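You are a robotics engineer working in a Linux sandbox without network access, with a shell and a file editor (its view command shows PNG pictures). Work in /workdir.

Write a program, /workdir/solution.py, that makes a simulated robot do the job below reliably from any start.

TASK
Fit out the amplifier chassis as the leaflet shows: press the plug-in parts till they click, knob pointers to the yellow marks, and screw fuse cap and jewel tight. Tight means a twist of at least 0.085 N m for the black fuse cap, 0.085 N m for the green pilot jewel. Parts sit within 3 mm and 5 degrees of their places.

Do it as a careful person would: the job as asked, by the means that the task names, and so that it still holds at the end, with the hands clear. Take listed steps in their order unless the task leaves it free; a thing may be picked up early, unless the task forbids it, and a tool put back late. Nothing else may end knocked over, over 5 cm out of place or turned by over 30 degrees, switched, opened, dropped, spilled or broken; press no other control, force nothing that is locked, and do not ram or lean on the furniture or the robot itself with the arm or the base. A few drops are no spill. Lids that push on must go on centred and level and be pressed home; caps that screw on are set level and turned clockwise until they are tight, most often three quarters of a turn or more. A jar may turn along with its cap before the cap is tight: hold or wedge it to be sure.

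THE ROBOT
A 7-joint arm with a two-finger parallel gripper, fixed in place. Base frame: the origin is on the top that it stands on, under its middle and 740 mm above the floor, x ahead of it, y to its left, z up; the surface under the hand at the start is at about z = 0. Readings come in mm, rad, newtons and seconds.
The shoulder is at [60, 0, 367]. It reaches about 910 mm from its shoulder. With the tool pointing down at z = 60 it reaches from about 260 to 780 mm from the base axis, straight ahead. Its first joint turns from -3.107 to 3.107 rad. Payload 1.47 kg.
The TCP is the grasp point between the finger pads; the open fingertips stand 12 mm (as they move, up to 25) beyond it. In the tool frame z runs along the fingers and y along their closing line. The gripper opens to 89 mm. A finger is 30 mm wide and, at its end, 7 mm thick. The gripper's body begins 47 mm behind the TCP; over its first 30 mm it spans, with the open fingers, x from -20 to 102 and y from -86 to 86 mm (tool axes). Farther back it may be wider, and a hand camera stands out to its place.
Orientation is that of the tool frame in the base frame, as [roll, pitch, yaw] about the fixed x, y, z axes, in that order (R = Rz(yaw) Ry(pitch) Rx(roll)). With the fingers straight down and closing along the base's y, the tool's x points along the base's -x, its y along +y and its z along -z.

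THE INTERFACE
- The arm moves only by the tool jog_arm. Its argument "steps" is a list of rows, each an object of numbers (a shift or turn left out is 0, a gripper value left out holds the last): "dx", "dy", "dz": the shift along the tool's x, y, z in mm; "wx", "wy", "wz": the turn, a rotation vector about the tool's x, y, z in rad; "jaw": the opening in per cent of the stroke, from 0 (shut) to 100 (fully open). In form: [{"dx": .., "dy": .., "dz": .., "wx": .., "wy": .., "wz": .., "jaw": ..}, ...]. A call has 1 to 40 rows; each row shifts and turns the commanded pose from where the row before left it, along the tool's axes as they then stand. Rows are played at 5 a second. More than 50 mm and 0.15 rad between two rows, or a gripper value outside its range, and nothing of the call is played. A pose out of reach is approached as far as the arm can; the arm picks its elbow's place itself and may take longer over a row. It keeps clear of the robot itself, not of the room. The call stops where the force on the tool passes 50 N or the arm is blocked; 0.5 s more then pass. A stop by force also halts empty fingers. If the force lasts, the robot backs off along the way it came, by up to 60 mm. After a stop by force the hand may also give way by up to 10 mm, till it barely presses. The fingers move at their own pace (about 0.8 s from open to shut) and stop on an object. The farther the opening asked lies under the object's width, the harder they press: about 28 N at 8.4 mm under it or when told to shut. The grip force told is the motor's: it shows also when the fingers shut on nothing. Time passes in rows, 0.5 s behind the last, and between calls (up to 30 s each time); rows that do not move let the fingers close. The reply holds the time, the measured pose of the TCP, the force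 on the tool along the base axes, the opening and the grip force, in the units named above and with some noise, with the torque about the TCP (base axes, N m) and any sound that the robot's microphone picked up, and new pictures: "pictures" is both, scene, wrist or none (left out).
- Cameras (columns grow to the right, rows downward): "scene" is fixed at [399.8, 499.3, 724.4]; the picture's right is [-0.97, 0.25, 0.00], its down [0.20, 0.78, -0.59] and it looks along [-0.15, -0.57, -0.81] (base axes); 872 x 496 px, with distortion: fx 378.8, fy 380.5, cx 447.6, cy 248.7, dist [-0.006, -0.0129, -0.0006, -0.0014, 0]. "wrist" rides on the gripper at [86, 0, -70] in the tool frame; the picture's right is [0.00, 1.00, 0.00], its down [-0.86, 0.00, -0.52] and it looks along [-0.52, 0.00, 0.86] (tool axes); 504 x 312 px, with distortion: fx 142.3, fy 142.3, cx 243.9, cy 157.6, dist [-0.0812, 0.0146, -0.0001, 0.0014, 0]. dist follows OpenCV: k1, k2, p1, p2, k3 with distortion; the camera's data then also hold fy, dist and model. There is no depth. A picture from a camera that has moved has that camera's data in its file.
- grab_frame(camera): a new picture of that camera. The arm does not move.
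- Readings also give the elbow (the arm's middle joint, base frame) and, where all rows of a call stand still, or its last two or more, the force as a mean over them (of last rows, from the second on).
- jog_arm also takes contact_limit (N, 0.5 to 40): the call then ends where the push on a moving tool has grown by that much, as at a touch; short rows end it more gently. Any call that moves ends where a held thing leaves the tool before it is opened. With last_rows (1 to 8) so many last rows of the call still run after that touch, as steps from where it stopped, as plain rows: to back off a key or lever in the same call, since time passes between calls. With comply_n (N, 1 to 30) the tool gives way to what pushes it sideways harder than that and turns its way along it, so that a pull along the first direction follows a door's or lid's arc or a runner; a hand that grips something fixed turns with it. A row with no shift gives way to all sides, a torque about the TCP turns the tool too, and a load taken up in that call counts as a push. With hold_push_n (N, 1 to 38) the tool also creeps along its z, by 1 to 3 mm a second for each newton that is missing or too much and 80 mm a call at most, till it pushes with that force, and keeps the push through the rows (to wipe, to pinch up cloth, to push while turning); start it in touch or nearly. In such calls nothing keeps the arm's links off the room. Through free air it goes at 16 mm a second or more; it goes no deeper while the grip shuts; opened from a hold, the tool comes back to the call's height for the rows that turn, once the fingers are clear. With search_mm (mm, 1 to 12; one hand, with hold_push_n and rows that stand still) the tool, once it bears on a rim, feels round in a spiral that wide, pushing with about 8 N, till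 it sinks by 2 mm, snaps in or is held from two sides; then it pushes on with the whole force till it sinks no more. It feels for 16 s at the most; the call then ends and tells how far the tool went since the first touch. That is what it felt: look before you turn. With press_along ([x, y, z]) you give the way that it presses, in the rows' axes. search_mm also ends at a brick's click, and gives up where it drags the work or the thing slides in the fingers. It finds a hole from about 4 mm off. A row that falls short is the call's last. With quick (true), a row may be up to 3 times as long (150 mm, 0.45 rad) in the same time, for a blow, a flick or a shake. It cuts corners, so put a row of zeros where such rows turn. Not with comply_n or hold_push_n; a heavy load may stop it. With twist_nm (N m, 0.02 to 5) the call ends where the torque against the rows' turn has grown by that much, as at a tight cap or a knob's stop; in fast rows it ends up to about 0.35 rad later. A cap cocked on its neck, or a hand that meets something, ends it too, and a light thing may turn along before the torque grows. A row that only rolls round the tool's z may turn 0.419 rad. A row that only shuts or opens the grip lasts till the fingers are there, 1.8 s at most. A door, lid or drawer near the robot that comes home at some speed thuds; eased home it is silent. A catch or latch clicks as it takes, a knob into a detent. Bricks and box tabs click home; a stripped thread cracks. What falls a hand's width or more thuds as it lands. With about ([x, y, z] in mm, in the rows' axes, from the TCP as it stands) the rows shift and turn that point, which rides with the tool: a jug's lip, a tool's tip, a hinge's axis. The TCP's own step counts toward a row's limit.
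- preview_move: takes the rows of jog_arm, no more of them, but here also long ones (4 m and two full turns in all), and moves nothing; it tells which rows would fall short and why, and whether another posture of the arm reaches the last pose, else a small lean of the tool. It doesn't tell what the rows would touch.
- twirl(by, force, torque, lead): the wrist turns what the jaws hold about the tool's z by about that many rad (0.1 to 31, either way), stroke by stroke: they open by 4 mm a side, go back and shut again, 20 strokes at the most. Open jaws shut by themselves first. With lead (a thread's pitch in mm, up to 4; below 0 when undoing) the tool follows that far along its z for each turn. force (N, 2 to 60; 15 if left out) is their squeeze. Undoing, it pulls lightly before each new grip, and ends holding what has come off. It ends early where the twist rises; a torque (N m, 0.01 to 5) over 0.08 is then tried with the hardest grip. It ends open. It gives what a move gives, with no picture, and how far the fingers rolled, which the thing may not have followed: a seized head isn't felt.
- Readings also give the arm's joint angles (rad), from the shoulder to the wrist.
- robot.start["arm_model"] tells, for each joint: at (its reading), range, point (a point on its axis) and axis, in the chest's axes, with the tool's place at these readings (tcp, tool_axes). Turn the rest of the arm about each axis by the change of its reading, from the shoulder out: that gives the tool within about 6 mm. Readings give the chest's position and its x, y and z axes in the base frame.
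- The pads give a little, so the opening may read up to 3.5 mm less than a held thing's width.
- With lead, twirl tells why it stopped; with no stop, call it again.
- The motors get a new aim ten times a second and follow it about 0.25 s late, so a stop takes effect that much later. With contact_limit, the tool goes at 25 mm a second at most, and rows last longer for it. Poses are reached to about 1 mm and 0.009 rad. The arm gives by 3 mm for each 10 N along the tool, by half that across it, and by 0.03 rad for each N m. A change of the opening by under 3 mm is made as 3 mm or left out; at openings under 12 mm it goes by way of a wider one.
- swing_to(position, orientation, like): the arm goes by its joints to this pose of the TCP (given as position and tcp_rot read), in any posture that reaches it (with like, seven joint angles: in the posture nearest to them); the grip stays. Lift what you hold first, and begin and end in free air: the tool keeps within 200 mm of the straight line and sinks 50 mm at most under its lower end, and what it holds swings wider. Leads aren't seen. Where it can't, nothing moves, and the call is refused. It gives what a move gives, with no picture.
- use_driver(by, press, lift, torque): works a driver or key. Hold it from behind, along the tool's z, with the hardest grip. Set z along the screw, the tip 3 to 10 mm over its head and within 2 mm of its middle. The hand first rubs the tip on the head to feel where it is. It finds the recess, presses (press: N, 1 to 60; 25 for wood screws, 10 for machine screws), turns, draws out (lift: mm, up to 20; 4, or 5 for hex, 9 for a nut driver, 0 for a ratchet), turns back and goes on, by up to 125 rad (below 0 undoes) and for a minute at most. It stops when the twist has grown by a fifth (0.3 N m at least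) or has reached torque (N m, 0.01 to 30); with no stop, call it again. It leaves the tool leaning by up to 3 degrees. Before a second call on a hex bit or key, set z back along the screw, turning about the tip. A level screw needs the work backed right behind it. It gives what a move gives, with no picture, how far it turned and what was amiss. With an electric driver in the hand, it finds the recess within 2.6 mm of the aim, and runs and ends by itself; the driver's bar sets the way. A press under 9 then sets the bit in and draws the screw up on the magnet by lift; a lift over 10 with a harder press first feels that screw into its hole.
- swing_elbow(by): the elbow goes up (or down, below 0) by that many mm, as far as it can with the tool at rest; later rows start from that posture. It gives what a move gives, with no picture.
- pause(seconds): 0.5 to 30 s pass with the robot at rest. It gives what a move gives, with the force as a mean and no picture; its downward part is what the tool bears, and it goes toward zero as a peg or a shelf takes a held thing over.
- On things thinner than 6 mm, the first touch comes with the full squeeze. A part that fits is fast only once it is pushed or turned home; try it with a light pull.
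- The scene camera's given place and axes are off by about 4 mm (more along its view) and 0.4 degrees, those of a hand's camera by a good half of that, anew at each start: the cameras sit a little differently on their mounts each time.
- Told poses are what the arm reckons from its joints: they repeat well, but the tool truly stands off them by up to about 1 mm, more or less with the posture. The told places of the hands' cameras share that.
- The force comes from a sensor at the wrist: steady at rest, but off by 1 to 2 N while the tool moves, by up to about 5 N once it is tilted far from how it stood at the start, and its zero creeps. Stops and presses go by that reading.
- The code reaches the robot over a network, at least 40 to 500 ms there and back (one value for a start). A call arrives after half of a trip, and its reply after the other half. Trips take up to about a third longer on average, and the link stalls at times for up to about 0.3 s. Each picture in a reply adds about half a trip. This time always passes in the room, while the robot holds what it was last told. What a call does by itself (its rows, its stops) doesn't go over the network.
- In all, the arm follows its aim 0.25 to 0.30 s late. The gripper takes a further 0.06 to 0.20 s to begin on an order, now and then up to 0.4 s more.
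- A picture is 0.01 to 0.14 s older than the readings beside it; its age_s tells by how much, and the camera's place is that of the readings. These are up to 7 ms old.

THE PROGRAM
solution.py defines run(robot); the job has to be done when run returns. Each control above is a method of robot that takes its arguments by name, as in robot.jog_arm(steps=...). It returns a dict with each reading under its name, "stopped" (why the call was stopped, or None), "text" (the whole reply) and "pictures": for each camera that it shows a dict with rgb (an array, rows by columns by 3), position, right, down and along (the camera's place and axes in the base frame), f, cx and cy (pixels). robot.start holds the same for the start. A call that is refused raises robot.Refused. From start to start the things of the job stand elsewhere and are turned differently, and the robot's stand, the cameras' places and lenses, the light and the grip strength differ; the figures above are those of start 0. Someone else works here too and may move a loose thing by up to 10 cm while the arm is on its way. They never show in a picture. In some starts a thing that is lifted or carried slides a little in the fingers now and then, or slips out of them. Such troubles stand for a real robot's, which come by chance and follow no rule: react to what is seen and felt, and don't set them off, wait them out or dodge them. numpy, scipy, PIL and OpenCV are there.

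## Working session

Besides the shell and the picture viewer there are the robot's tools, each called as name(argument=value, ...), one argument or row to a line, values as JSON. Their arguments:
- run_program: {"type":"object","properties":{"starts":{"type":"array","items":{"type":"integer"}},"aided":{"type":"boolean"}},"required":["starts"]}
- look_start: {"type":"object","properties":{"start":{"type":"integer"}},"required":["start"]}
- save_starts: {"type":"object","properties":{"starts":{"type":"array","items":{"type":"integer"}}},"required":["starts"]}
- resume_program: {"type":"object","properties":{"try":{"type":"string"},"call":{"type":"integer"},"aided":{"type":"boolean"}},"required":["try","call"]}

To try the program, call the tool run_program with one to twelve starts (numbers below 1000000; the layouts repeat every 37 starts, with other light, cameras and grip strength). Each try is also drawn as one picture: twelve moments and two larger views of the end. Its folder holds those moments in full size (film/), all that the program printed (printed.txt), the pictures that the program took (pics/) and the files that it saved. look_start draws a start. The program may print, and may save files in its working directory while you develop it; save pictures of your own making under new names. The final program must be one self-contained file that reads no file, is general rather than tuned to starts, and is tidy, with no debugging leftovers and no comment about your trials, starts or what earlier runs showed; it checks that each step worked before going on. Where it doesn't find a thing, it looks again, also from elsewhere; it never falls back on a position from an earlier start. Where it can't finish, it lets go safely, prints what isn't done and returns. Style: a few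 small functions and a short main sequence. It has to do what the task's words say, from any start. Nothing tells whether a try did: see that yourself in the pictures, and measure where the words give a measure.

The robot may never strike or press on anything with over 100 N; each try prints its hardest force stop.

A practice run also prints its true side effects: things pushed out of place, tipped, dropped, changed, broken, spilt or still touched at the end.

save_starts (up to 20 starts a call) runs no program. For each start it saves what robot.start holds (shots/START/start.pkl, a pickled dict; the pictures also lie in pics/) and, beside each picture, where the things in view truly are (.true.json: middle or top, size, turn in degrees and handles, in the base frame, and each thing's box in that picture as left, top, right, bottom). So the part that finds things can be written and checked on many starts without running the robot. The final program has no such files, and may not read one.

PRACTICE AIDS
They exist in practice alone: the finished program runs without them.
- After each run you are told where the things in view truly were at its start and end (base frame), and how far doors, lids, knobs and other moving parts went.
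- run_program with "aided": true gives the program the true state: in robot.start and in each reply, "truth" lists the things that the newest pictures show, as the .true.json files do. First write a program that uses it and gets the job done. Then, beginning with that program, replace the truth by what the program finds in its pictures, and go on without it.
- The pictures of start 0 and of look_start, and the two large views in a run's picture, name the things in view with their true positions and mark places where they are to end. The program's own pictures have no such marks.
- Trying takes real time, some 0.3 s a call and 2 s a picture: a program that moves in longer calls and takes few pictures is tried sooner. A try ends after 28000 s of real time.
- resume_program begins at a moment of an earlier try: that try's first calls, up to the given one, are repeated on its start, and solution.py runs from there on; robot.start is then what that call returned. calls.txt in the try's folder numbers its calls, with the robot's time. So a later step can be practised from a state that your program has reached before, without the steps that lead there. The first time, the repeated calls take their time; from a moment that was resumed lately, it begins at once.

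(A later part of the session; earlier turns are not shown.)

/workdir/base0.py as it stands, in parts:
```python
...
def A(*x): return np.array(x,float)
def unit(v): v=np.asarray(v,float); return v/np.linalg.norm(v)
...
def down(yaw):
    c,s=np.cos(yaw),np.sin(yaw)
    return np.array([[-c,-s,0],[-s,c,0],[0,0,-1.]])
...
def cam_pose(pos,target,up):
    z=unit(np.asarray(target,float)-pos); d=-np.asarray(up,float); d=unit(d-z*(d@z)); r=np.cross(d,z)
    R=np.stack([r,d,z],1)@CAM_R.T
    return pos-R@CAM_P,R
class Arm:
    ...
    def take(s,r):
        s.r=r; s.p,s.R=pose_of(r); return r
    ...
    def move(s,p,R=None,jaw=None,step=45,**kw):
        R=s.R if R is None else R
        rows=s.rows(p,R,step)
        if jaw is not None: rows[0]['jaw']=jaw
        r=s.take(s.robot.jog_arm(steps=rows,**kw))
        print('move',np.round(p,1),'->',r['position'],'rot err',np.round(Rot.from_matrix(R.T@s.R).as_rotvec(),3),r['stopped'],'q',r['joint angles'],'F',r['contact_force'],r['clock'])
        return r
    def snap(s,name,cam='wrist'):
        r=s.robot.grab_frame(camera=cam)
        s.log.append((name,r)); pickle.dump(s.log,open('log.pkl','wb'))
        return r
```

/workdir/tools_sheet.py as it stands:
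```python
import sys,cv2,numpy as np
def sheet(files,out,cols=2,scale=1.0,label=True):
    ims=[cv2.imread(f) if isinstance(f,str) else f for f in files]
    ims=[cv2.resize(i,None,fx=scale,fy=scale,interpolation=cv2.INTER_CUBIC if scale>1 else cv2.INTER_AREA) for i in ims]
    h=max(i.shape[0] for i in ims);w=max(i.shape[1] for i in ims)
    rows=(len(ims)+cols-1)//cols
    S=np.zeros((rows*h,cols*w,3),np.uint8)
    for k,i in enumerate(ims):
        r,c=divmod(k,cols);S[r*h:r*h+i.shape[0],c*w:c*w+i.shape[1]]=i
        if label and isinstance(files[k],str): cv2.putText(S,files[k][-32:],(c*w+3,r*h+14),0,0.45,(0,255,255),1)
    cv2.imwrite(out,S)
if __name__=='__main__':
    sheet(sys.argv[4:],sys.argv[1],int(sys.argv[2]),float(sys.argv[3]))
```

run_program(
  starts=[6],
  aided=true,
)

```text
start 6: the program ran to its end; ended at 10 s after 8 calls; force stops 0; side effects: none; picture: runs/004_start6/film.png
truly, at the start (base frame, mm): amplifier chassis middle [312.0, 175.0, 51.0], turned -87.0 degrees; blue filter capacitor middle [308.0, -56.0, 49.0], turned -33.0 degrees; blue filter capacitor middle [240.0, -281.0, 31.0], turned 150.0 degrees; white cartridge fuse middle [197.0, -73.0, 21.0], turned -90.0 degrees; black-based output valve middle [382.0, -73.0, 53.0], turned -90.0 degrees; black-based output valve middle [382.0, -130.0, 53.0], turned -90.0 degrees; brown-based rectifier valve middle [320.0, -272.0, 18.0], turned -113.0 degrees; preamp valve middle [449.0, 465.0, 11.0], turned 29.0 degrees; screening can middle [476.0, 641.0, 14.0], turned 26.0 degrees; preamp valve middle [318.0, 490.0, 41.0], turned -90.0 degrees; screening can middle [382.0, 490.0, 50.0], turned -90.0 degrees; preamp valve middle [318.0, 433.0, 41.0],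 turned -90.0 degrees; screening can middle [382.0, 433.0, 50.0], turned -90.0 degrees; cream pointer knob middle [257.0, 547.0, 28.0], turned -55.0 degrees; cream pointer knob middle [215.0, 489.0, 28.0], turned -47.0 degrees; cream pointer knob middle [125.0, 554.0, 10.0], turned -72.0 degrees
truly, at the end (base frame, mm): amplifier chassis middle [312.0, 175.0, 51.0], turned -87.0 degrees; black-based output valve middle [382.0, -73.0, 53.0], turned -90.0 degrees; black-based output valve middle [382.0, -130.0, 53.0], turned -90.0 degrees; preamp valve middle [449.0, 465.0, 11.0], turned 29.0 degrees; screening can middle [476.0, 641.0, 14.0], turned 26.0 degrees; preamp valve middle [318.0, 490.0, 41.0], turned -90.0 degrees; screening can middle [382.0, 490.0, 50.0], turned -90.0 degrees; preamp valve middle [318.0, 433.0, 41.0], turned -90.0 degrees; screening can middle [382.0, 433.0, 50.0], turned -90.0 degrees; cream pointer knob middle [257.0, 547.0, 28.0], turned -55.0 degrees; cream pointer knob middle [215.0, 489.0, 28.0], turned -47.0 degrees; cream pointer knob middle [125.0, 554.0, 10.0], turned -72.0 degrees; cream pointer knob middle [126.0, 464.0, 10.0], turned 153.0 degrees; green pilot jewel middle [197.0, -187.0, 33.0], turned -90.0 degrees; amplifier leaflet middle [580.0, 180.0, 133.0], turned -90.0 degrees; small valve block middle [290.0, 490.0, 9.0], turned -90.0 degrees
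 'foot_top_z': [-7.0, 43.0]}, {'name': 'preamp valve', 'centre': [449.0, 465.0, 11.0], 'size': [21.0, 21.0, 59.0], 'yaw': 29.0, 'tilt': 90, 'foot_top_z': [0.0, 21.0]}, {'name': 'screening can', 'centre': [476.0, 641.0, 14.0], 'size': [29.0, 29.0, 64.0], 'yaw': 26.0, 'tilt': 90, 'foot_top_z': [-2.0, 31.0]}, {'name': 'preamp valve', 'centre': [318.0, 490.0, 41.0], 'size': [21.0, 21.0, 59.0], 'yaw': -90.0, 'tilt': 0, 'foot_top_z': [11.0, 70.0]}, {'name': 'screening can', 'centre': [382.0, 490.0, 50.0], 'size': [29.0, 29.0, 64.0], 'yaw': -90.0, 'tilt': 0, 'foot_top_z': [18.0, 82.0]}, {'name': 'preamp valve', 'centre': [318.0, 433.0, 41.0], 'size': [21.0, 21.0, 59.0], 'yaw': -90.0, 'tilt': 0, 'foot_top_z': [11.0, 70.0]}, {'name': 'screening can', 'centre': [382.0, 433.0, 50.0], 'size': [29.0, 29.0, 64.0], 'yaw': -90.0, 'tilt': 0, 'foot_top_z': [18.0, 82.0]}, {'name': 'cream pointer knob', 'centre': [257.0, 547.0, 28.0], 'size': [28.0, 28.0, 19.0], 'yaw': -55.0, 'tilt': 0, 'foot_top_z': [18.0, 37.0]}, {'name': 'cream pointer knob', 'centre': [215.0, 489.0, 28.0], 'size': [28.0, 28.0, 19.0], 'yaw': -47.0, 'tilt': 0, 'foot_top_z': [18.0, 37.0]}, {'name': 'cream pointer knob', 'centre': [125.0, 554.0, 10.0], 'size': [28.0, 28.0, 19.0], 'yaw': -72.0, 'tilt': 0, 'foot_top_z': [0.0, 19.0]}]
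move [300. 175. 300.] -> [299.5, 174.6, 299.2] rot err [-0.002 -0.     0.   ] None q [0.6, -0.585, 0.026, 2.651, 0.017, 1.075, -2.525] F [0.0, 0.0, 0.1] 1.9
dict_keys(['stopped', 'text', 'taken', 'truth', 'pictures']) taken
[399.05302873 300.         213.23602924] [[ 0.01097247  0.          0.9999523 ]
 [ 0.         -1.          0.        ]
 [ 0.9999523   0.         -0.01097247]]
move [399.1 300.  213.2] -> [367.8, 259.4, 240.3] rot err [ 0.714  0.001 -0.715] None q [2.421, -2.021, -1.88, 2.958, -0.157, -1.658, -2.606] F [0.1, -0.1, -1.5] 6.9
[399.05302873 200.         213.23602924] [[ 0.01097247  0.          0.9999523 ]
 [ 0.         -1.          0.        ]
 [ 0.9999523   0.         -0.01097247]]
move [399.1 200.  213.2] -> [372.2, 255.1, 237.7] rot err [ 0.672  0.011 -0.67 ] None q [2.409, -2.019, -1.943, 2.946, -0.257, -1.653, -2.553] F [0.0, -0.1, -1.5] 8.2
[399.05302873 100.         213.23602924] [[ 0.01097247  0.          0.9999523 ]
 [ 0.         -1.          0.        ]
 [ 0.9999523   0.         -0.01097247]]
move [399.1 100.  213.2] -> [377.3, 231.9, 233.7] rot err [ 0.585  0.013 -0.568] None q [2.339, -2.019, -2.065, 2.955, -0.428, -1.653, -2.454] F [0.3, 0.0, -1.6] 9.8
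```

```bash
cd /workdir; ls -R runs/004_start6 | head -50; cat runs/004_start6/calls.txt; head -c 1500 runs/004_start6/printed.txt; python3 tools_sheet.py v/a.png 2 1.7 runs/004_start6/pics/*wrist.png
```

```text
runs/004_start6:
calls.txt
film
film.png
log.pkl
pics
printed.txt
solution.py

runs/004_start6/film:
00_0s.png
01_0s.png
02_0s.png
03_7s.png
04_7s.png
05_7s.png
06_7s.png
07_7s.png
08_7s.png
09_10s.png
10_10s.png
11_10s.png

runs/004_start6/pics:
000_scene.json
000_scene.png
000_wrist.json
000_wrist.png
002_wrist.json
002_wrist.png
005_wrist.json
005_wrist.png
007_wrist.json
007_wrist.png
009_wrist.json
009_wrist.png
1 1.9 s jog_arm
2 2.1 s grab_frame
3 6.9 s jog_arm
4 7.1 s grab_frame
5 8.2 s jog_arm
6 8.5 s grab_frame
7 9.8 s jog_arm
8 10.1 s grab_frame
/workdir/runs/004_start6 ['.link', 'solution.py', 'printed.txt', 'pics'] ['Refused', '__class__', '__delattr__', '__dict__', '__dir__', '__doc__', '__eq__', '__firstlineno__', '__format__', '__ge__', '__getattr__', '__getattribute__', '__getstate__', '__gt__', '__hash__', '__init__', '__init_subclass__', '__le__', '__lt__', '__module__', '__ne__', '__new__', '__reduce__', '__reduce_ex__', '__repr__', '__setattr__', '__sizeof__', '__static_attributes__', '__str__', '__subclasshook__', '__weakref__', '_answer', '_n', 'start']
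[{'name': 'amplifier chassis', 'centre': [312.0, 175.0, 51.0], 'size': [380.0, 200.0, 102.0], 'yaw': -87.0, 'tilt': 0, 'foot_top_z': [0.0, 102.0]}, {'name': 'blue filter capacitor', 'centre': [308.0, -56.0, 49.0], 'size': [30.0, 30.0, 62.0], 'yaw': -33.0, 'tilt': 0, 'foot_top_z': [18.0, 80.0]}, {'name': 'blue filter capacitor', 'centre': [240.0, -281.0, 31.0], 'size': [30.0, 30.0, 62.0], 'yaw': 150.0, 'tilt': 0, 'foot_top_z': [0.0, 62.0]}, {'name': 'white cartridge fuse', 'centre': [197.0, -73.0, 21.0], 'size': [6.0, 6.0, 32.0], 'yaw': -90.0, 'tilt': 0, 'foot_top_z': [5.0, 37.0]}, {'name': 'black-based output valve', 'centre': [382.0, -73.0, 53.0], 'size': [32.0, 32.0, 93.0], 'yaw': -90.0, 'tilt': 0, 'foot_top_z': [6.0, 99.0]}, {'name': 'black-based output valve', 'centre': [382.0, -130.0, 53.0], 'size': [32.0, 32.0, 93.0], 'yaw': -90.0, 'tilt': 0, 'foot_top_z': [6.0, 99.0]}, {'name': 'brown-based rectifier valve', 'centre': [320.0, -272.0, 18.0], 'size': 
```

View /workdir/runs/004_start6/film.png

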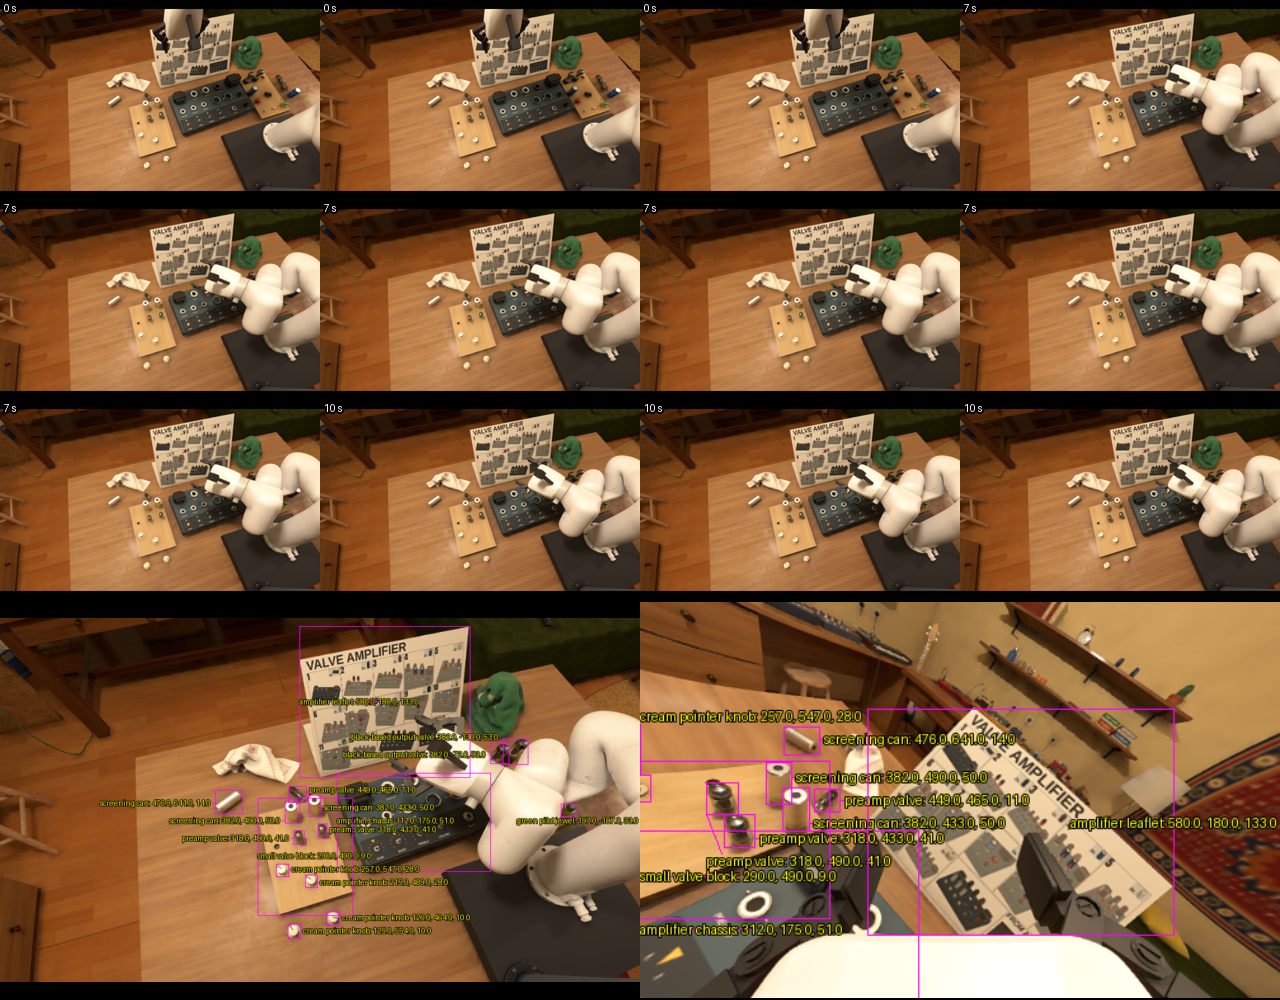

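```bash
cd /workdir; cat > kin0.py <<'E'
class Kin:
    def __init__(s,start):
        m=start['arm_model']; s.at=np.array(m['at']); s.lo,s.hi=np.array(m['range']).T
        o=np.array(start['chest position'],float)
        s.pt=np.array(m['point'])+o; s.ax=np.array([unit(a) for a in m['axis']])
        s.tcp=np.array(m['tcp'])+o; s.R0=Rot.from_matrix(np.array(m['tool_axes']).T).as_matrix()
    def fk(s,q):
        R=np.eye(3);t=np.zeros(3);P=[];Z=[]
        for p,a,d in zip(s.pt,s.ax,q-s.at):
            P.append(R@p+t);Z.append(R@a)
            Ri=cv2.Rodrigues(a*d)[0]
            t=t+R@(p-Ri@p);R=R@Ri
        return R@s.tcp+t,R@s.R0,np.array(P),np.array(Z)
    def ik(s,p,R,q,rest=None,n=60):
        q=np.array(q,float)
        for i in range(n):
            pp,RR,P,Z=s.fk(q)
            e=np.r_[(p-pp)/300,cv2.Rodrigues(R@RR.T)[0].ravel()]
            J=np.r_[np.cross(Z,pp-P).T/300,Z.T]
            Ji=J.T@np.linalg.inv(J@J.T+1e-3*np.eye(6))
            dq=Ji@e
            if rest is not None and i<n-10: dq+=(np.eye(7)-Ji@J)@(rest-q)*.3
            dq*=min(1,.4/(np.abs(dq).max()+1e-9))
            q=np.clip(q+dq,s.lo+.05,s.hi-.05)
            if np.abs(dq).max()<1e-4: break
        return q,np.linalg.norm(e)
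E
cat base0.py kin0.py > lib0.py; python3 - <<'E'
from lib0 import *
np.set_printoptions(precision=3,suppress=True,linewidth=150)
st=pickle.load(open('shots/6/start.pkl','rb'))
k=Kin(st)
p,R,P,Z=k.fk(np.zeros(7));print(p,R,P,Z,sep='\n')
print(k.fk(np.array([0.6, -0.585, 0.026, 2.651, 0.017, 1.075, -2.525]))[:2])
print(k.fk(np.array([2.421, -2.021, -1.88, 2.958, -0.157, -1.658, -2.606]))[:2])
for s in (0,1,7): 
    k=Kin(pickle.load(open(f'shots/{s}/start.pkl','rb')));print(k.fk(np.zeros(7))[0],k.fk(np.array([0,0,0,1.5,0,1.5,0]))[:2])
E
```

```text
[ -41.393    0.259 1249.466]
[[-1.  0. -0.]
 [-0. -1.  0.]
 [-0.  0.  1.]]
[[  59.8      0.2    367.1  ]
 [  59.8      0.2    367.1  ]
 [  59.793    0.204  660.148]
 [ 112.244    0.203  660.093]
 [  34.631    0.199 1002.657]
 [  34.631    0.199 1002.657]
 [ -41.381    0.207 1099.667]]
[[ 0.  0.  1.]
 [ 0.  1.  0.]
 [ 0. -0.  1.]
 [ 0.  1. -0.]
 [ 0.  0.  1.]
 [ 0.  1. -0.]
 [-0.  0.  1.]]
(array([299.546, 174.451, 299.007]), array([[-1.   ,  0.003,  0.   ],
       [ 0.003,  1.   ,  0.001],
       [-0.   ,  0.001, -1.   ]]))
(array([367.44 , 259.725, 240.449]), array([[-0.227,  0.606,  0.763],
       [ 0.599, -0.531,  0.6  ],
       [ 0.768,  0.593, -0.243]]))
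[ -40.719   -0.075 1249.22 ] (array([558.928,  -0.043, 527.855]), array([[ 0.99 , -0.   ,  0.141],
       [-0.   , -1.   ,  0.   ],
       [ 0.141, -0.   , -0.99 ]]))
[ -40.841   -0.016 1249.152] (array([559.067,   0.048, 527.848]), array([[ 0.99 ,  0.   ,  0.141],
       [ 0.   , -1.   ,  0.   ],
       [ 0.141, -0.   , -0.99 ]]))
[ -40.795   -0.067 1249.348] (array([558.889,  -0.124, 528.028]), array([[ 0.99 , -0.   ,  0.141],
       [-0.   , -1.   , -0.   ],
       [ 0.141,  0.   , -0.99 ]]))
```

```bash
cd /workdir; python3 - <<'E'
import pickle
L=pickle.load(open('runs/004_start6/log.pkl','rb'))
seen={}
for n,r in L:
    print(n,len(r['truth']),{k:v for k,v in r['pictures']['wrist'].items() if k!='rgb'})
    for t in r['truth']: seen[(t['name'],tuple(t['centre']))]=t
for k in sorted(seen): print(seen[k])
E
python3 tools_sheet.py v/a.png 1 3 runs/004_start6/pics/002_wrist.png
```

```text
top 16 {'position': array([214.7, 175.8, 369.3]), 'right': array([1.2e-03, 1.0e+00, 6.0e-04]), 'down': array([ 0.8566, -0.0014,  0.5159]), 'along': array([ 5.159e-01, -1.000e-04, -8.566e-01]), 'f': 142.3, 'cx': 243.9, 'cy': 157.6, 'fy': 142.3, 'dist': array([-0.0812,  0.0146, -0.0001,  0.0014,  0.    ]), 'model': 'radial', 'age_s': 0.102}
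leaf 16 {'position': array([295.3, 269.4, 322.9]), 'right': array([ 0.6056, -0.5324,  0.5915]), 'down': array([-0.2021, -0.8218, -0.5326]), 'along': array([ 0.7697,  0.203 , -0.6053]), 'f': 142.3, 'cx': 243.9, 'cy': 157.6, 'fy': 142.3, 'dist': array([-0.0812,  0.0146, -0.0001,  0.0014,  0.    ]), 'model': 'radial', 'age_s': 0.08}
leaf 16 {'position': array([299.4, 263.8, 319.8]), 'right': array([ 0.58  , -0.5828,  0.5692]), 'down': array([-0.2293, -0.7873, -0.5724]), 'along': array([ 0.7817,  0.2016, -0.5903]), 'f': 142.3, 'cx': 243.9, 'cy': 157.6, 'fy': 142.3, 'dist': array([-0.0812,  0.0146, -0.0001,  0.0014,  0.    ]), 'model': 'radial', 'age_s': 0.104}
leaf 16 {'position': array([305.5, 239.1, 317. ]), 'right': array([ 0.5248, -0.6855,  0.5047]), 'down': array([-0.2977, -0.7033, -0.6456]), 'along': array([ 0.7975,  0.1886, -0.5731]), 'f': 142.3, 'cx': 243.9, 'cy': 157.6, 'fy': 142.3, 'dist': array([-0.0812,  0.0146, -0.0001,  0.0014,  0.    ]), 'model': 'radial', 'age_s': 0.091}
{'name': 'amplifier chassis', 'centre': [312.0, 175.0, 51.0], 'size': [380.0, 200.0, 102.0], 'yaw': -87.0, 'tilt': 0, 'foot_top_z': [0.0, 102.0]}
{'name': 'black-based output valve', 'centre': [382.0, -130.0, 53.0], 'size': [32.0, 32.0, 93.0], 'yaw': -90.0, 'tilt': 0, 'foot_top_z': [6.0, 99.0]}
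{'name': 'black-based output valve', 'centre': [382.0, -73.0, 53.0], 'size': [32.0, 32.0, 93.0], 'yaw': -90.0, 'tilt': 0, 'foot_top_z': [6.0, 99.0]}
{'name': 'blue filter capacitor', 'centre': [240.0, -281.0, 31.0], 'size': [30.0, 30.0, 62.0], 'yaw': 150.0, 'tilt': 0, 'foot_top_z': [0.0, 62.0]}
{'name': 'blue filter capacitor', 'centre': [308.0, -56.0, 49.0], 'size': [30.0, 30.0, 62.0], 'yaw': -33.0, 'tilt': 0, 'foot_top_z': [18.0, 80.0]}
{'name': 'brown-based rectifier valve', 'centre': [320.0, -272.0, 18.0], 'size': [38.0, 38.0, 99.0], 'yaw': -113.0, 'tilt': 86, 'foot_top_z': [-7.0, 43.0]}
{'name': 'cream pointer knob', 'centre': [125.0, 554.0, 10.0], 'size': [28.0, 28.0, 19.0], 'yaw': -72.0, 'tilt': 0, 'foot_top_z': [0.0, 19.0]}
{'name': 'cream pointer knob', 'centre': [215.0, 489.0, 28.0], 'size': [28.0, 28.0, 19.0], 'yaw': -47.0, 'tilt': 0, 'foot_top_z': [18.0, 37.0]}
{'name': 'cream pointer knob', 'centre': [257.0, 547.0, 28.0], 'size': [28.0, 28.0, 19.0], 'yaw': -55.0, 'tilt': 0, 'foot_top_z': [18.0, 37.0]}
{'name': 'preamp valve', 'centre': [318.0, 433.0, 41.0], 'size': [21.0, 21.0, 59.0], 'yaw': -90.0, 'tilt': 0, 'foot_top_z': [11.0, 70.0]}
{'name': 'preamp valve', 'centre': [318.0, 490.0, 41.0], 'size': [21.0, 21.0, 59.0], 'yaw': -90.0, 'tilt': 0, 'foot_top_z': [11.0, 70.0]}
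{'name': 'preamp valve', 'centre': [449.0, 465.0, 11.0], 'size': [21.0, 21.0, 59.0], 'yaw': 29.0, 'tilt': 90, 'foot_top_z': [0.0, 21.0]}
{'name': 'screening can', 'centre': [382.0, 433.0, 50.0], 'size': [29.0, 29.0, 64.0], 'yaw': -90.0, 'tilt': 0, 'foot_top_z': [18.0, 82.0]}
{'name': 'screening can', 'centre': [382.0, 490.0, 50.0], 'size': [29.0, 29.0, 64.0], 'yaw': -90.0, 'tilt': 0, 'foot_top_z': [18.0, 82.0]}
{'name': 'screening can', 'centre': [476.0, 641.0, 14.0], 'size': [29.0, 29.0, 64.0], 'yaw': 26.0, 'tilt': 90, 'foot_top_z': [-2.0, 31.0]}
{'name': 'white cartridge fuse', 'centre': [197.0, -73.0, 21.0], 'size': [6.0, 6.0, 32.0], 'yaw': -90.0, 'tilt': 0, 'foot_top_z': [5.0, 37.0]}
```

View /workdir/v/a.png

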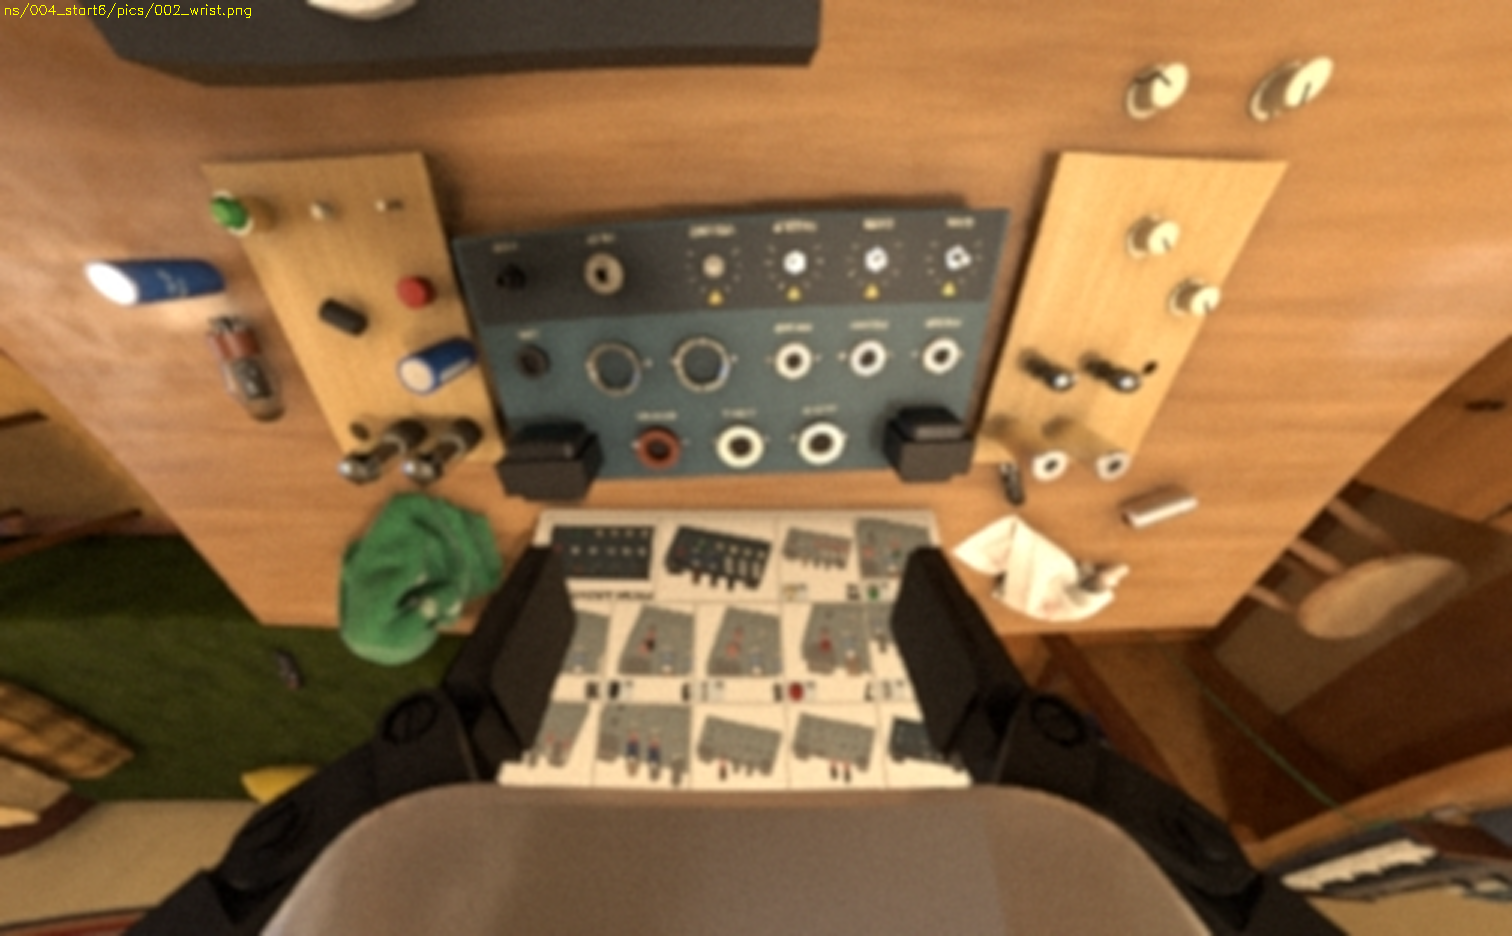

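```bash
cd /workdir; cat >> base0.py <<'E'
    def swing(s,p,R,like=None):
        kw={} if like is None else dict(like=[float(x) for x in like])
        try: r=s.take(s.robot.swing_to(position=[float(x) for x in p],orientation=[float(x) for x in Rot.from_matrix(R).as_euler('xyz')],**kw))
        except s.robot.Refused as e: print('refused',e); return
        print('swing',np.round(p,1),'->',r['position'],'rot err',np.round(Rot.from_matrix(R.T@s.R).as_rotvec(),3),r['stopped'],'q',r['joint angles'],'F',r['contact_force'],r['clock'])
        return r
E
cat > exp1.py <<'E'
def run(robot):
    a=Arm(robot)
    a.move(A(400,175,330),down(0))
    n=unit(A(-.92,0,.39)); u=A(.39,0,.92)
    first=True
    for v in (75,0,-75):
      ys=(330,255,180,105,30)
      for y in (ys if v!=0 else ys[::-1]):
        t=A(570,y,133)+u*v
        d=unit(n+A(0,0,.35))
        p,R=cam_pose(t+d*165+u*10,t+u*10,A(0,0,-1))
        a.move(p,R); a.snap('leaf')
E
cat base0.py kin0.py exp1.py > solution.py
```

```text
(no output)
```

run_program(
  starts=[6],
  aided=true,
)

```text
start 6: the program ran to its end; ended at 28 s after 31 calls; force stops 0; side effects: none; picture: runs/005_start6/film.png
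truly, at the start (base frame, mm): amplifier chassis middle [312.0, 175.0, 51.0], turned -87.0 degrees; blue filter capacitor middle [308.0, -56.0, 49.0], turned -33.0 degrees; blue filter capacitor middle [240.0, -281.0, 31.0], turned 150.0 degrees; white cartridge fuse middle [197.0, -73.0, 21.0], turned -90.0 degrees; black-based output valve middle [382.0, -73.0, 53.0], turned -90.0 degrees; black-based output valve middle [382.0, -130.0, 53.0], turned -90.0 degrees; brown-based rectifier valve middle [320.0, -272.0, 18.0], turned -113.0 degrees; preamp valve middle [449.0, 465.0, 11.0], turned 29.0 degrees; screening can middle [476.0, 641.0, 14.0], turned 26.0 degrees; preamp valve middle [318.0, 490.0, 41.0], turned -90.0 degrees; screening can middle [382.0, 490.0, 50.0], turned -90.0 degrees; preamp valve middle [318.0, 433.0, 41.0], turned -90.0 degrees; screening can middle [382.0, 433.0, 50.0], turned -90.0 degrees; cream pointer knob middle [257.0, 547.0, 28.0], turned -55.0 degrees; cream pointer knob middle [215.0, 489.0, 28.0], turned -47.0 degrees; cream pointer knob middle [125.0, 554.0, 10.0], turned -72.0 degrees
truly, at the end (base frame, mm): amplifier chassis middle [312.0, 175.0, 51.0], turned -87.0 degrees; blue filter capacitor middle [308.0, -56.0, 49.0], turned -33.0 degrees; blue filter capacitor middle [240.0, -281.0, 31.0], turned 150.0 degrees; white cartridge fuse middle [197.0, -73.0, 21.0], turned -90.0 degrees; black-based output valve middle [382.0, -73.0, 53.0], turned -90.0 degrees; black-based output valve middle [382.0, -130.0, 53.0], turned -90.0 degrees; brown-based rectifier valve middle [320.0, -272.0, 18.0], turned -113.0 degrees; preamp valve middle [449.0, 465.0, 11.0], turned 29.0 degrees; screening can middle [476.0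, 641.0, 14.0], turned 26.0 degrees; preamp valve middle [318.0, 490.0, 41.0], turned -90.0 degrees; screening can middle [382.0, 490.0, 50.0], turned -90.0 degrees; preamp valve middle [318.0, 433.0, 41.0], turned -90.0 degrees; screening can middle [382.0, 433.0, 50.0], turned -90.0 degrees; cream pointer knob middle [257.0, 547.0, 28.0], turned -55.0 degrees; cream pointer knob middle [215.0, 489.0, 28.0], turned -47.0 degrees; cream pointer knob middle [125.0, 554.0, 10.0], turned -72.0 degrees
, 1.096, -2.658] F [0.3, -0.4, 0.1] 1.5
move [579.4 330.  278.4] -> [580.0, 330.8, 277.8] rot err [0.006 0.004 0.001] None q [0.593, 0.353, 0.028, 1.822, -0.325, 0.71, -2.304] F [-0.1, 0.3, 0.0] 3.5
move [579.4 255.  278.4] -> [579.4, 254.5, 278.7] rot err [-0.006  0.001 -0.001] None q [0.476, 0.218, 0.017, 2.019, -0.284, 0.611, -2.44] F [-0.2, 0.3, -0.2] 5.9
move [579.4 180.  278.4] -> [579.0, 180.2, 278.0] rot err [-0.004 -0.008 -0.002] None q [0.372, 0.12, -0.012, 2.164, -0.234, 0.532, -2.602] F [-0.2, 0.2, -0.5] 7.5
move [579.4 105.  278.4] -> [579.2, 105.0, 278.6] rot err [ 0.006  0.005 -0.001] None q [0.272, 0.059, -0.058, 2.239, -0.154, 0.513, -2.803] F [-0.4, 0.3, -0.1] 9.2
move [579.4  30.  278.4] -> [579.0, 29.8, 279.0] rot err [-0.001  0.001  0.001] None q [0.176, 0.023, -0.117, 2.288, -0.033, 0.483, -3.054] F [-0.2, 0.0, 0.0] 10.8
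move [550.1  30.  209.4] -> [550.6, 29.9, 209.0] rot err [-0.002 -0.001 -0.001] None q [0.173, 0.091, -0.11, 2.454, -0.047, 0.248, -3.033] F [-0.3, 0.2, -0.2] 13.2
move [550.1 105.  209.4] -> [550.5, 105.4, 208.9] rot err [ 0.001 -0.001 -0.   ] None q [0.302, 0.122, -0.091, 2.403, -0.236, 0.281, -2.71] F [-0.5, 0.0, -0.5] 14.9
move [550.1 180.  209.4] -> [550.0, 180.3, 209.7] rot err [ 0.003 -0.001 -0.   ] None q [0.51, 0.182, -0.145, 2.309, -0.311, 0.34, -2.492] F [0.0, 0.3, -0.7] 16.4
move [550.1 255.  209.4] -> [550.9, 253.6, 209.8] rot err [0.005 0.    0.003] None q [0.607, 0.271, -0.106, 2.169, -0.36, 0.419, -2.32] F [-0.4, 0.4, -0.5] 18.0
move [550.1 330.  209.4] -> [550.1, 330.2, 209.4] rot err [-0.006 -0.003 -0.002] None q [0.691, 0.382, -0.065, 1.997, -0.377, 0.503, -2.201] F [0.1, -0.1, -0.3] 19.6
move [520.9 330.  140.4] -> [519.9, 330.6, 140.4] rot err [-0.001 -0.001 -0.003] None q [0.791, 0.475, -0.15, 2.094, -0.461, 0.332, -2.059] F [-0.4, 0.7, 0.1] 21.2
move [520.9 255.  140.4] -> [520.1, 254.9, 140.6] rot err [-0.002  0.001  0.001] None q [0.677, 0.374, -0.173, 2.271, -0.508, 0.223, -2.136] F [-0.4, 0.4, -0.1] 22.8
move [520.9 180.  140.4] -> [521.2, 180.2, 139.6] rot err [-0.002  0.001  0.001] None q [0.529, 0.304, -0.183, 2.402, -0.534, 0.131, -2.258] F [-0.2, -0.2, -0.7] 24.3
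move [520.9 105.  140.4] -> [520.4, 105.4, 140.9] rot err [-0.002  0.001  0.001] None q [0.307, 0.246, -0.134, 2.501, -0.508, 0.059, -2.456] F [0.0, 0.3, 0.4] 25.9
move [520.9  30.  140.4] -> [521.0, 29.4, 140.6] rot err [-0.     0.001  0.001] None q [-0.038, 0.223, 0.037, 2.553, -0.408, 0.017, -2.737] F [-0.1, -0.2, 0.2] 27.5
```

```bash
cd /workdir; ls runs; ls runs/005_start6/pics | head -50; python3 - <<'E'
import pickle,cv2,numpy as np
from tools_sheet import sheet
L=pickle.load(open('runs/005_start6/log.pkl','rb'))
ims=[r['pictures']['wrist']['rgb'][::-1,::-1,::-1].copy() for n,r in L]
sheet(ims[:6],'v/a.png',3,1.2)
E
```

```text
002_start1
004_start6
005_start6
000_scene.json
000_scene.png
000_wrist.json
000_wrist.png
003_wrist.json
003_wrist.png
006_wrist.json
006_wrist.png
008_wrist.json
008_wrist.png
010_wrist.json
010_wrist.png
012_wrist.json
012_wrist.png
015_wrist.json
015_wrist.png
017_wrist.json
017_wrist.png
020_wrist.json
020_wrist.png
022_wrist.json
022_wrist.png
024_wrist.json
024_wrist.png
026_wrist.json
026_wrist.png
029_wrist.json
029_wrist.png
031_wrist.json
031_wrist.png
033_wrist.json
033_wrist.png
035_wrist.json
035_wrist.png
```

View /workdir/v/a.png

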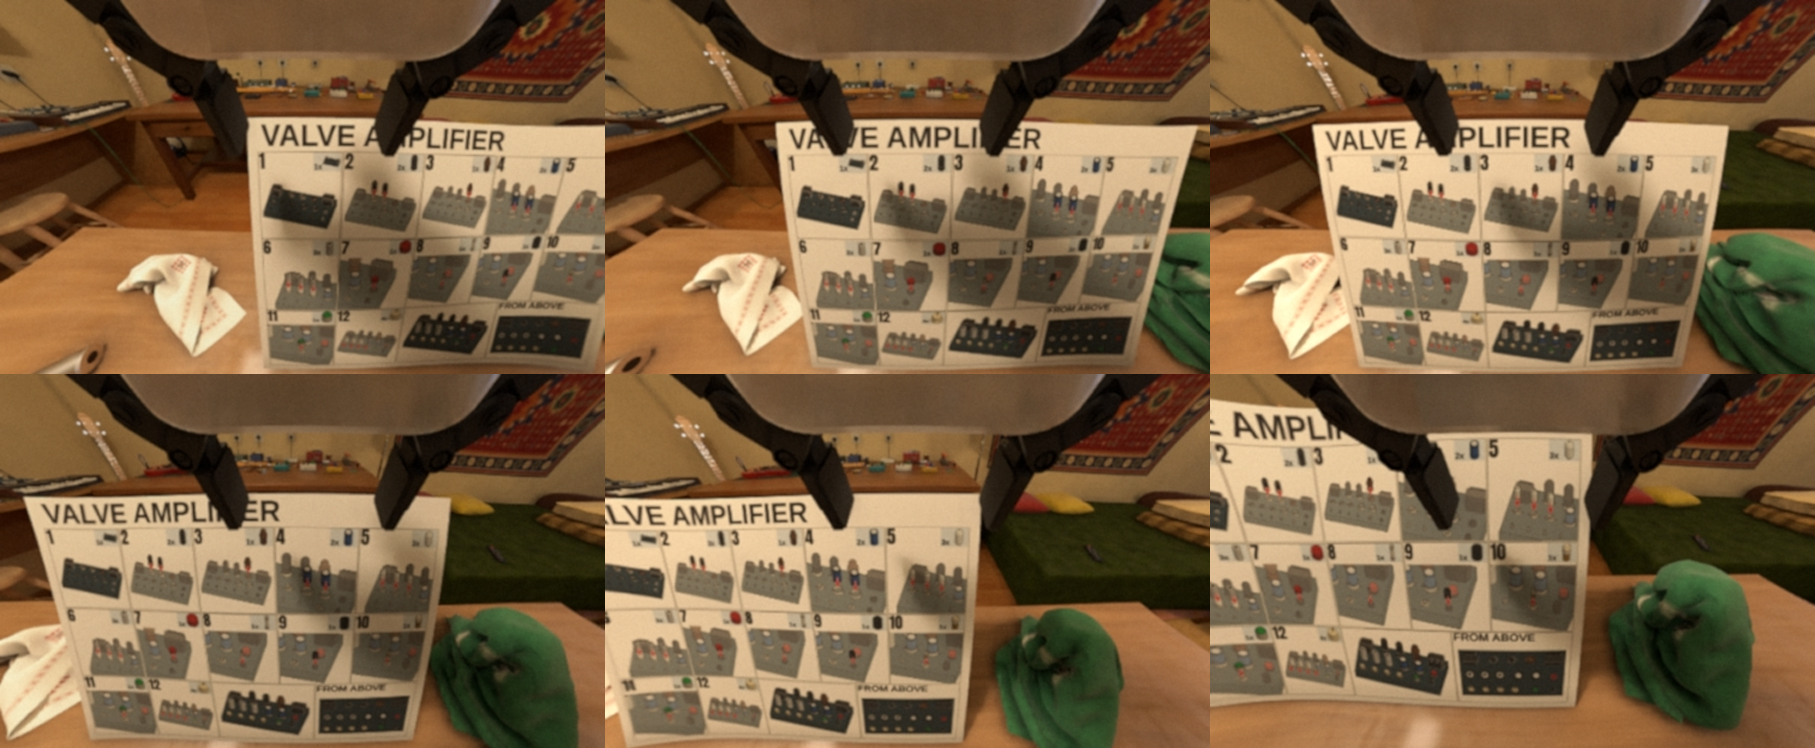

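```bash
cd /workdir; python3 - <<'E'
import pickle,cv2,numpy as np
from tools_sheet import sheet
L=pickle.load(open('runs/005_start6/log.pkl','rb'))
seen={}
for n,r in L:
    for t in r['truth']: seen[(t['name'],tuple(t['centre']))]=t
for k in sorted(seen):
    if not any(w in k[0] for w in('valve','knob','can','capac')) or 'block' in k[0]: print(seen[k])
ims=[r['pictures']['wrist']['rgb'][::-1,::-1,::-1][50:312,90:420].copy() for n,r in L]
sheet([ims[i] for i in (6,8,11,13)],'v/a.png',2,2.8)
E
```

```text
{'name': 'amplifier chassis', 'centre': [312.0, 175.0, 51.0], 'size': [380.0, 200.0, 102.0], 'yaw': -87.0, 'tilt': 0, 'foot_top_z': [0.0, 102.0]}
{'name': 'white cartridge fuse', 'centre': [197.0, -73.0, 21.0], 'size': [6.0, 6.0, 32.0], 'yaw': -90.0, 'tilt': 0, 'foot_top_z': [5.0, 37.0]}
```

View /workdir/v/a.png

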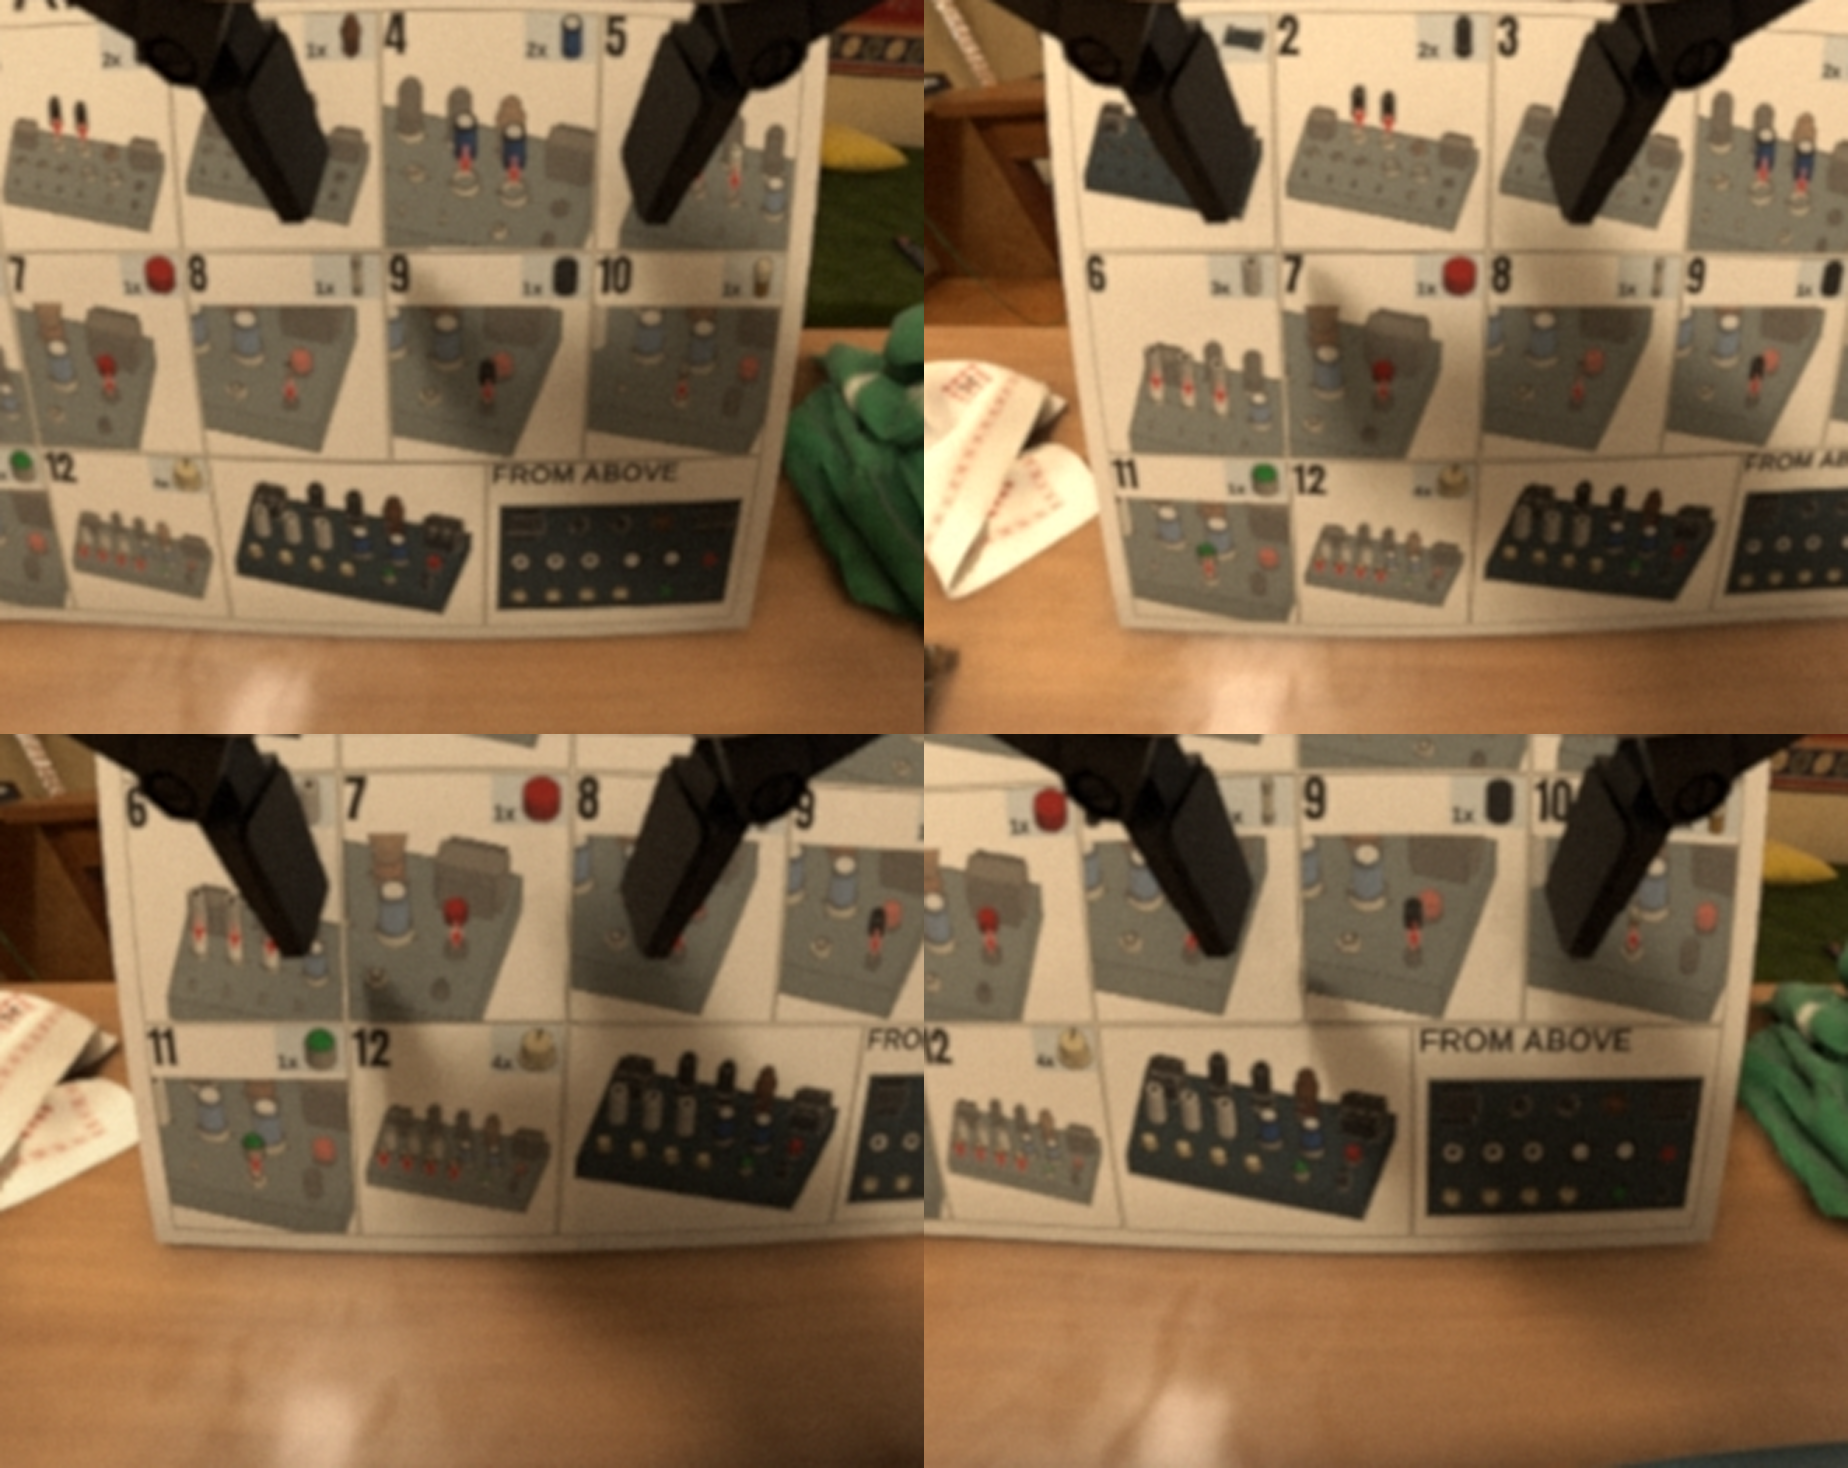

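```bash
cd /workdir; cat > exp1.py <<'E'
def run(robot):
    a=Arm(robot)
    a.move(A(400,175,330),down(0))
    a.move(A(400,175,300),down(1.5))
    a.move(A(300,175,250),down(3.0))
    def look(x,y,z,yaw=np.pi,name='x'):
        R=down(yaw)
        a.move(A(x,y,max(z,a.p[2])),R)
        a.move(A(x,y,z),R); a.snap(name)
    for y in (310,210,110,30):
        look(215,y,90)
    for y in (30,110,210,310):
        look(280,y,125)
    look(260,470,110)
    look(350,470,110)
    look(200,470,110)
    look(130,500,60)
    look(400,480,110)
    look(430,640,40)
    look(430,640,200)
    look(200,-130,200)
    look(160,-130,65)
    look(220,-130,100)
    look(320,-130,125)
    look(260,-272,90)
E
cat base0.py kin0.py exp1.py > solution.py
```

```text
(no output)
```

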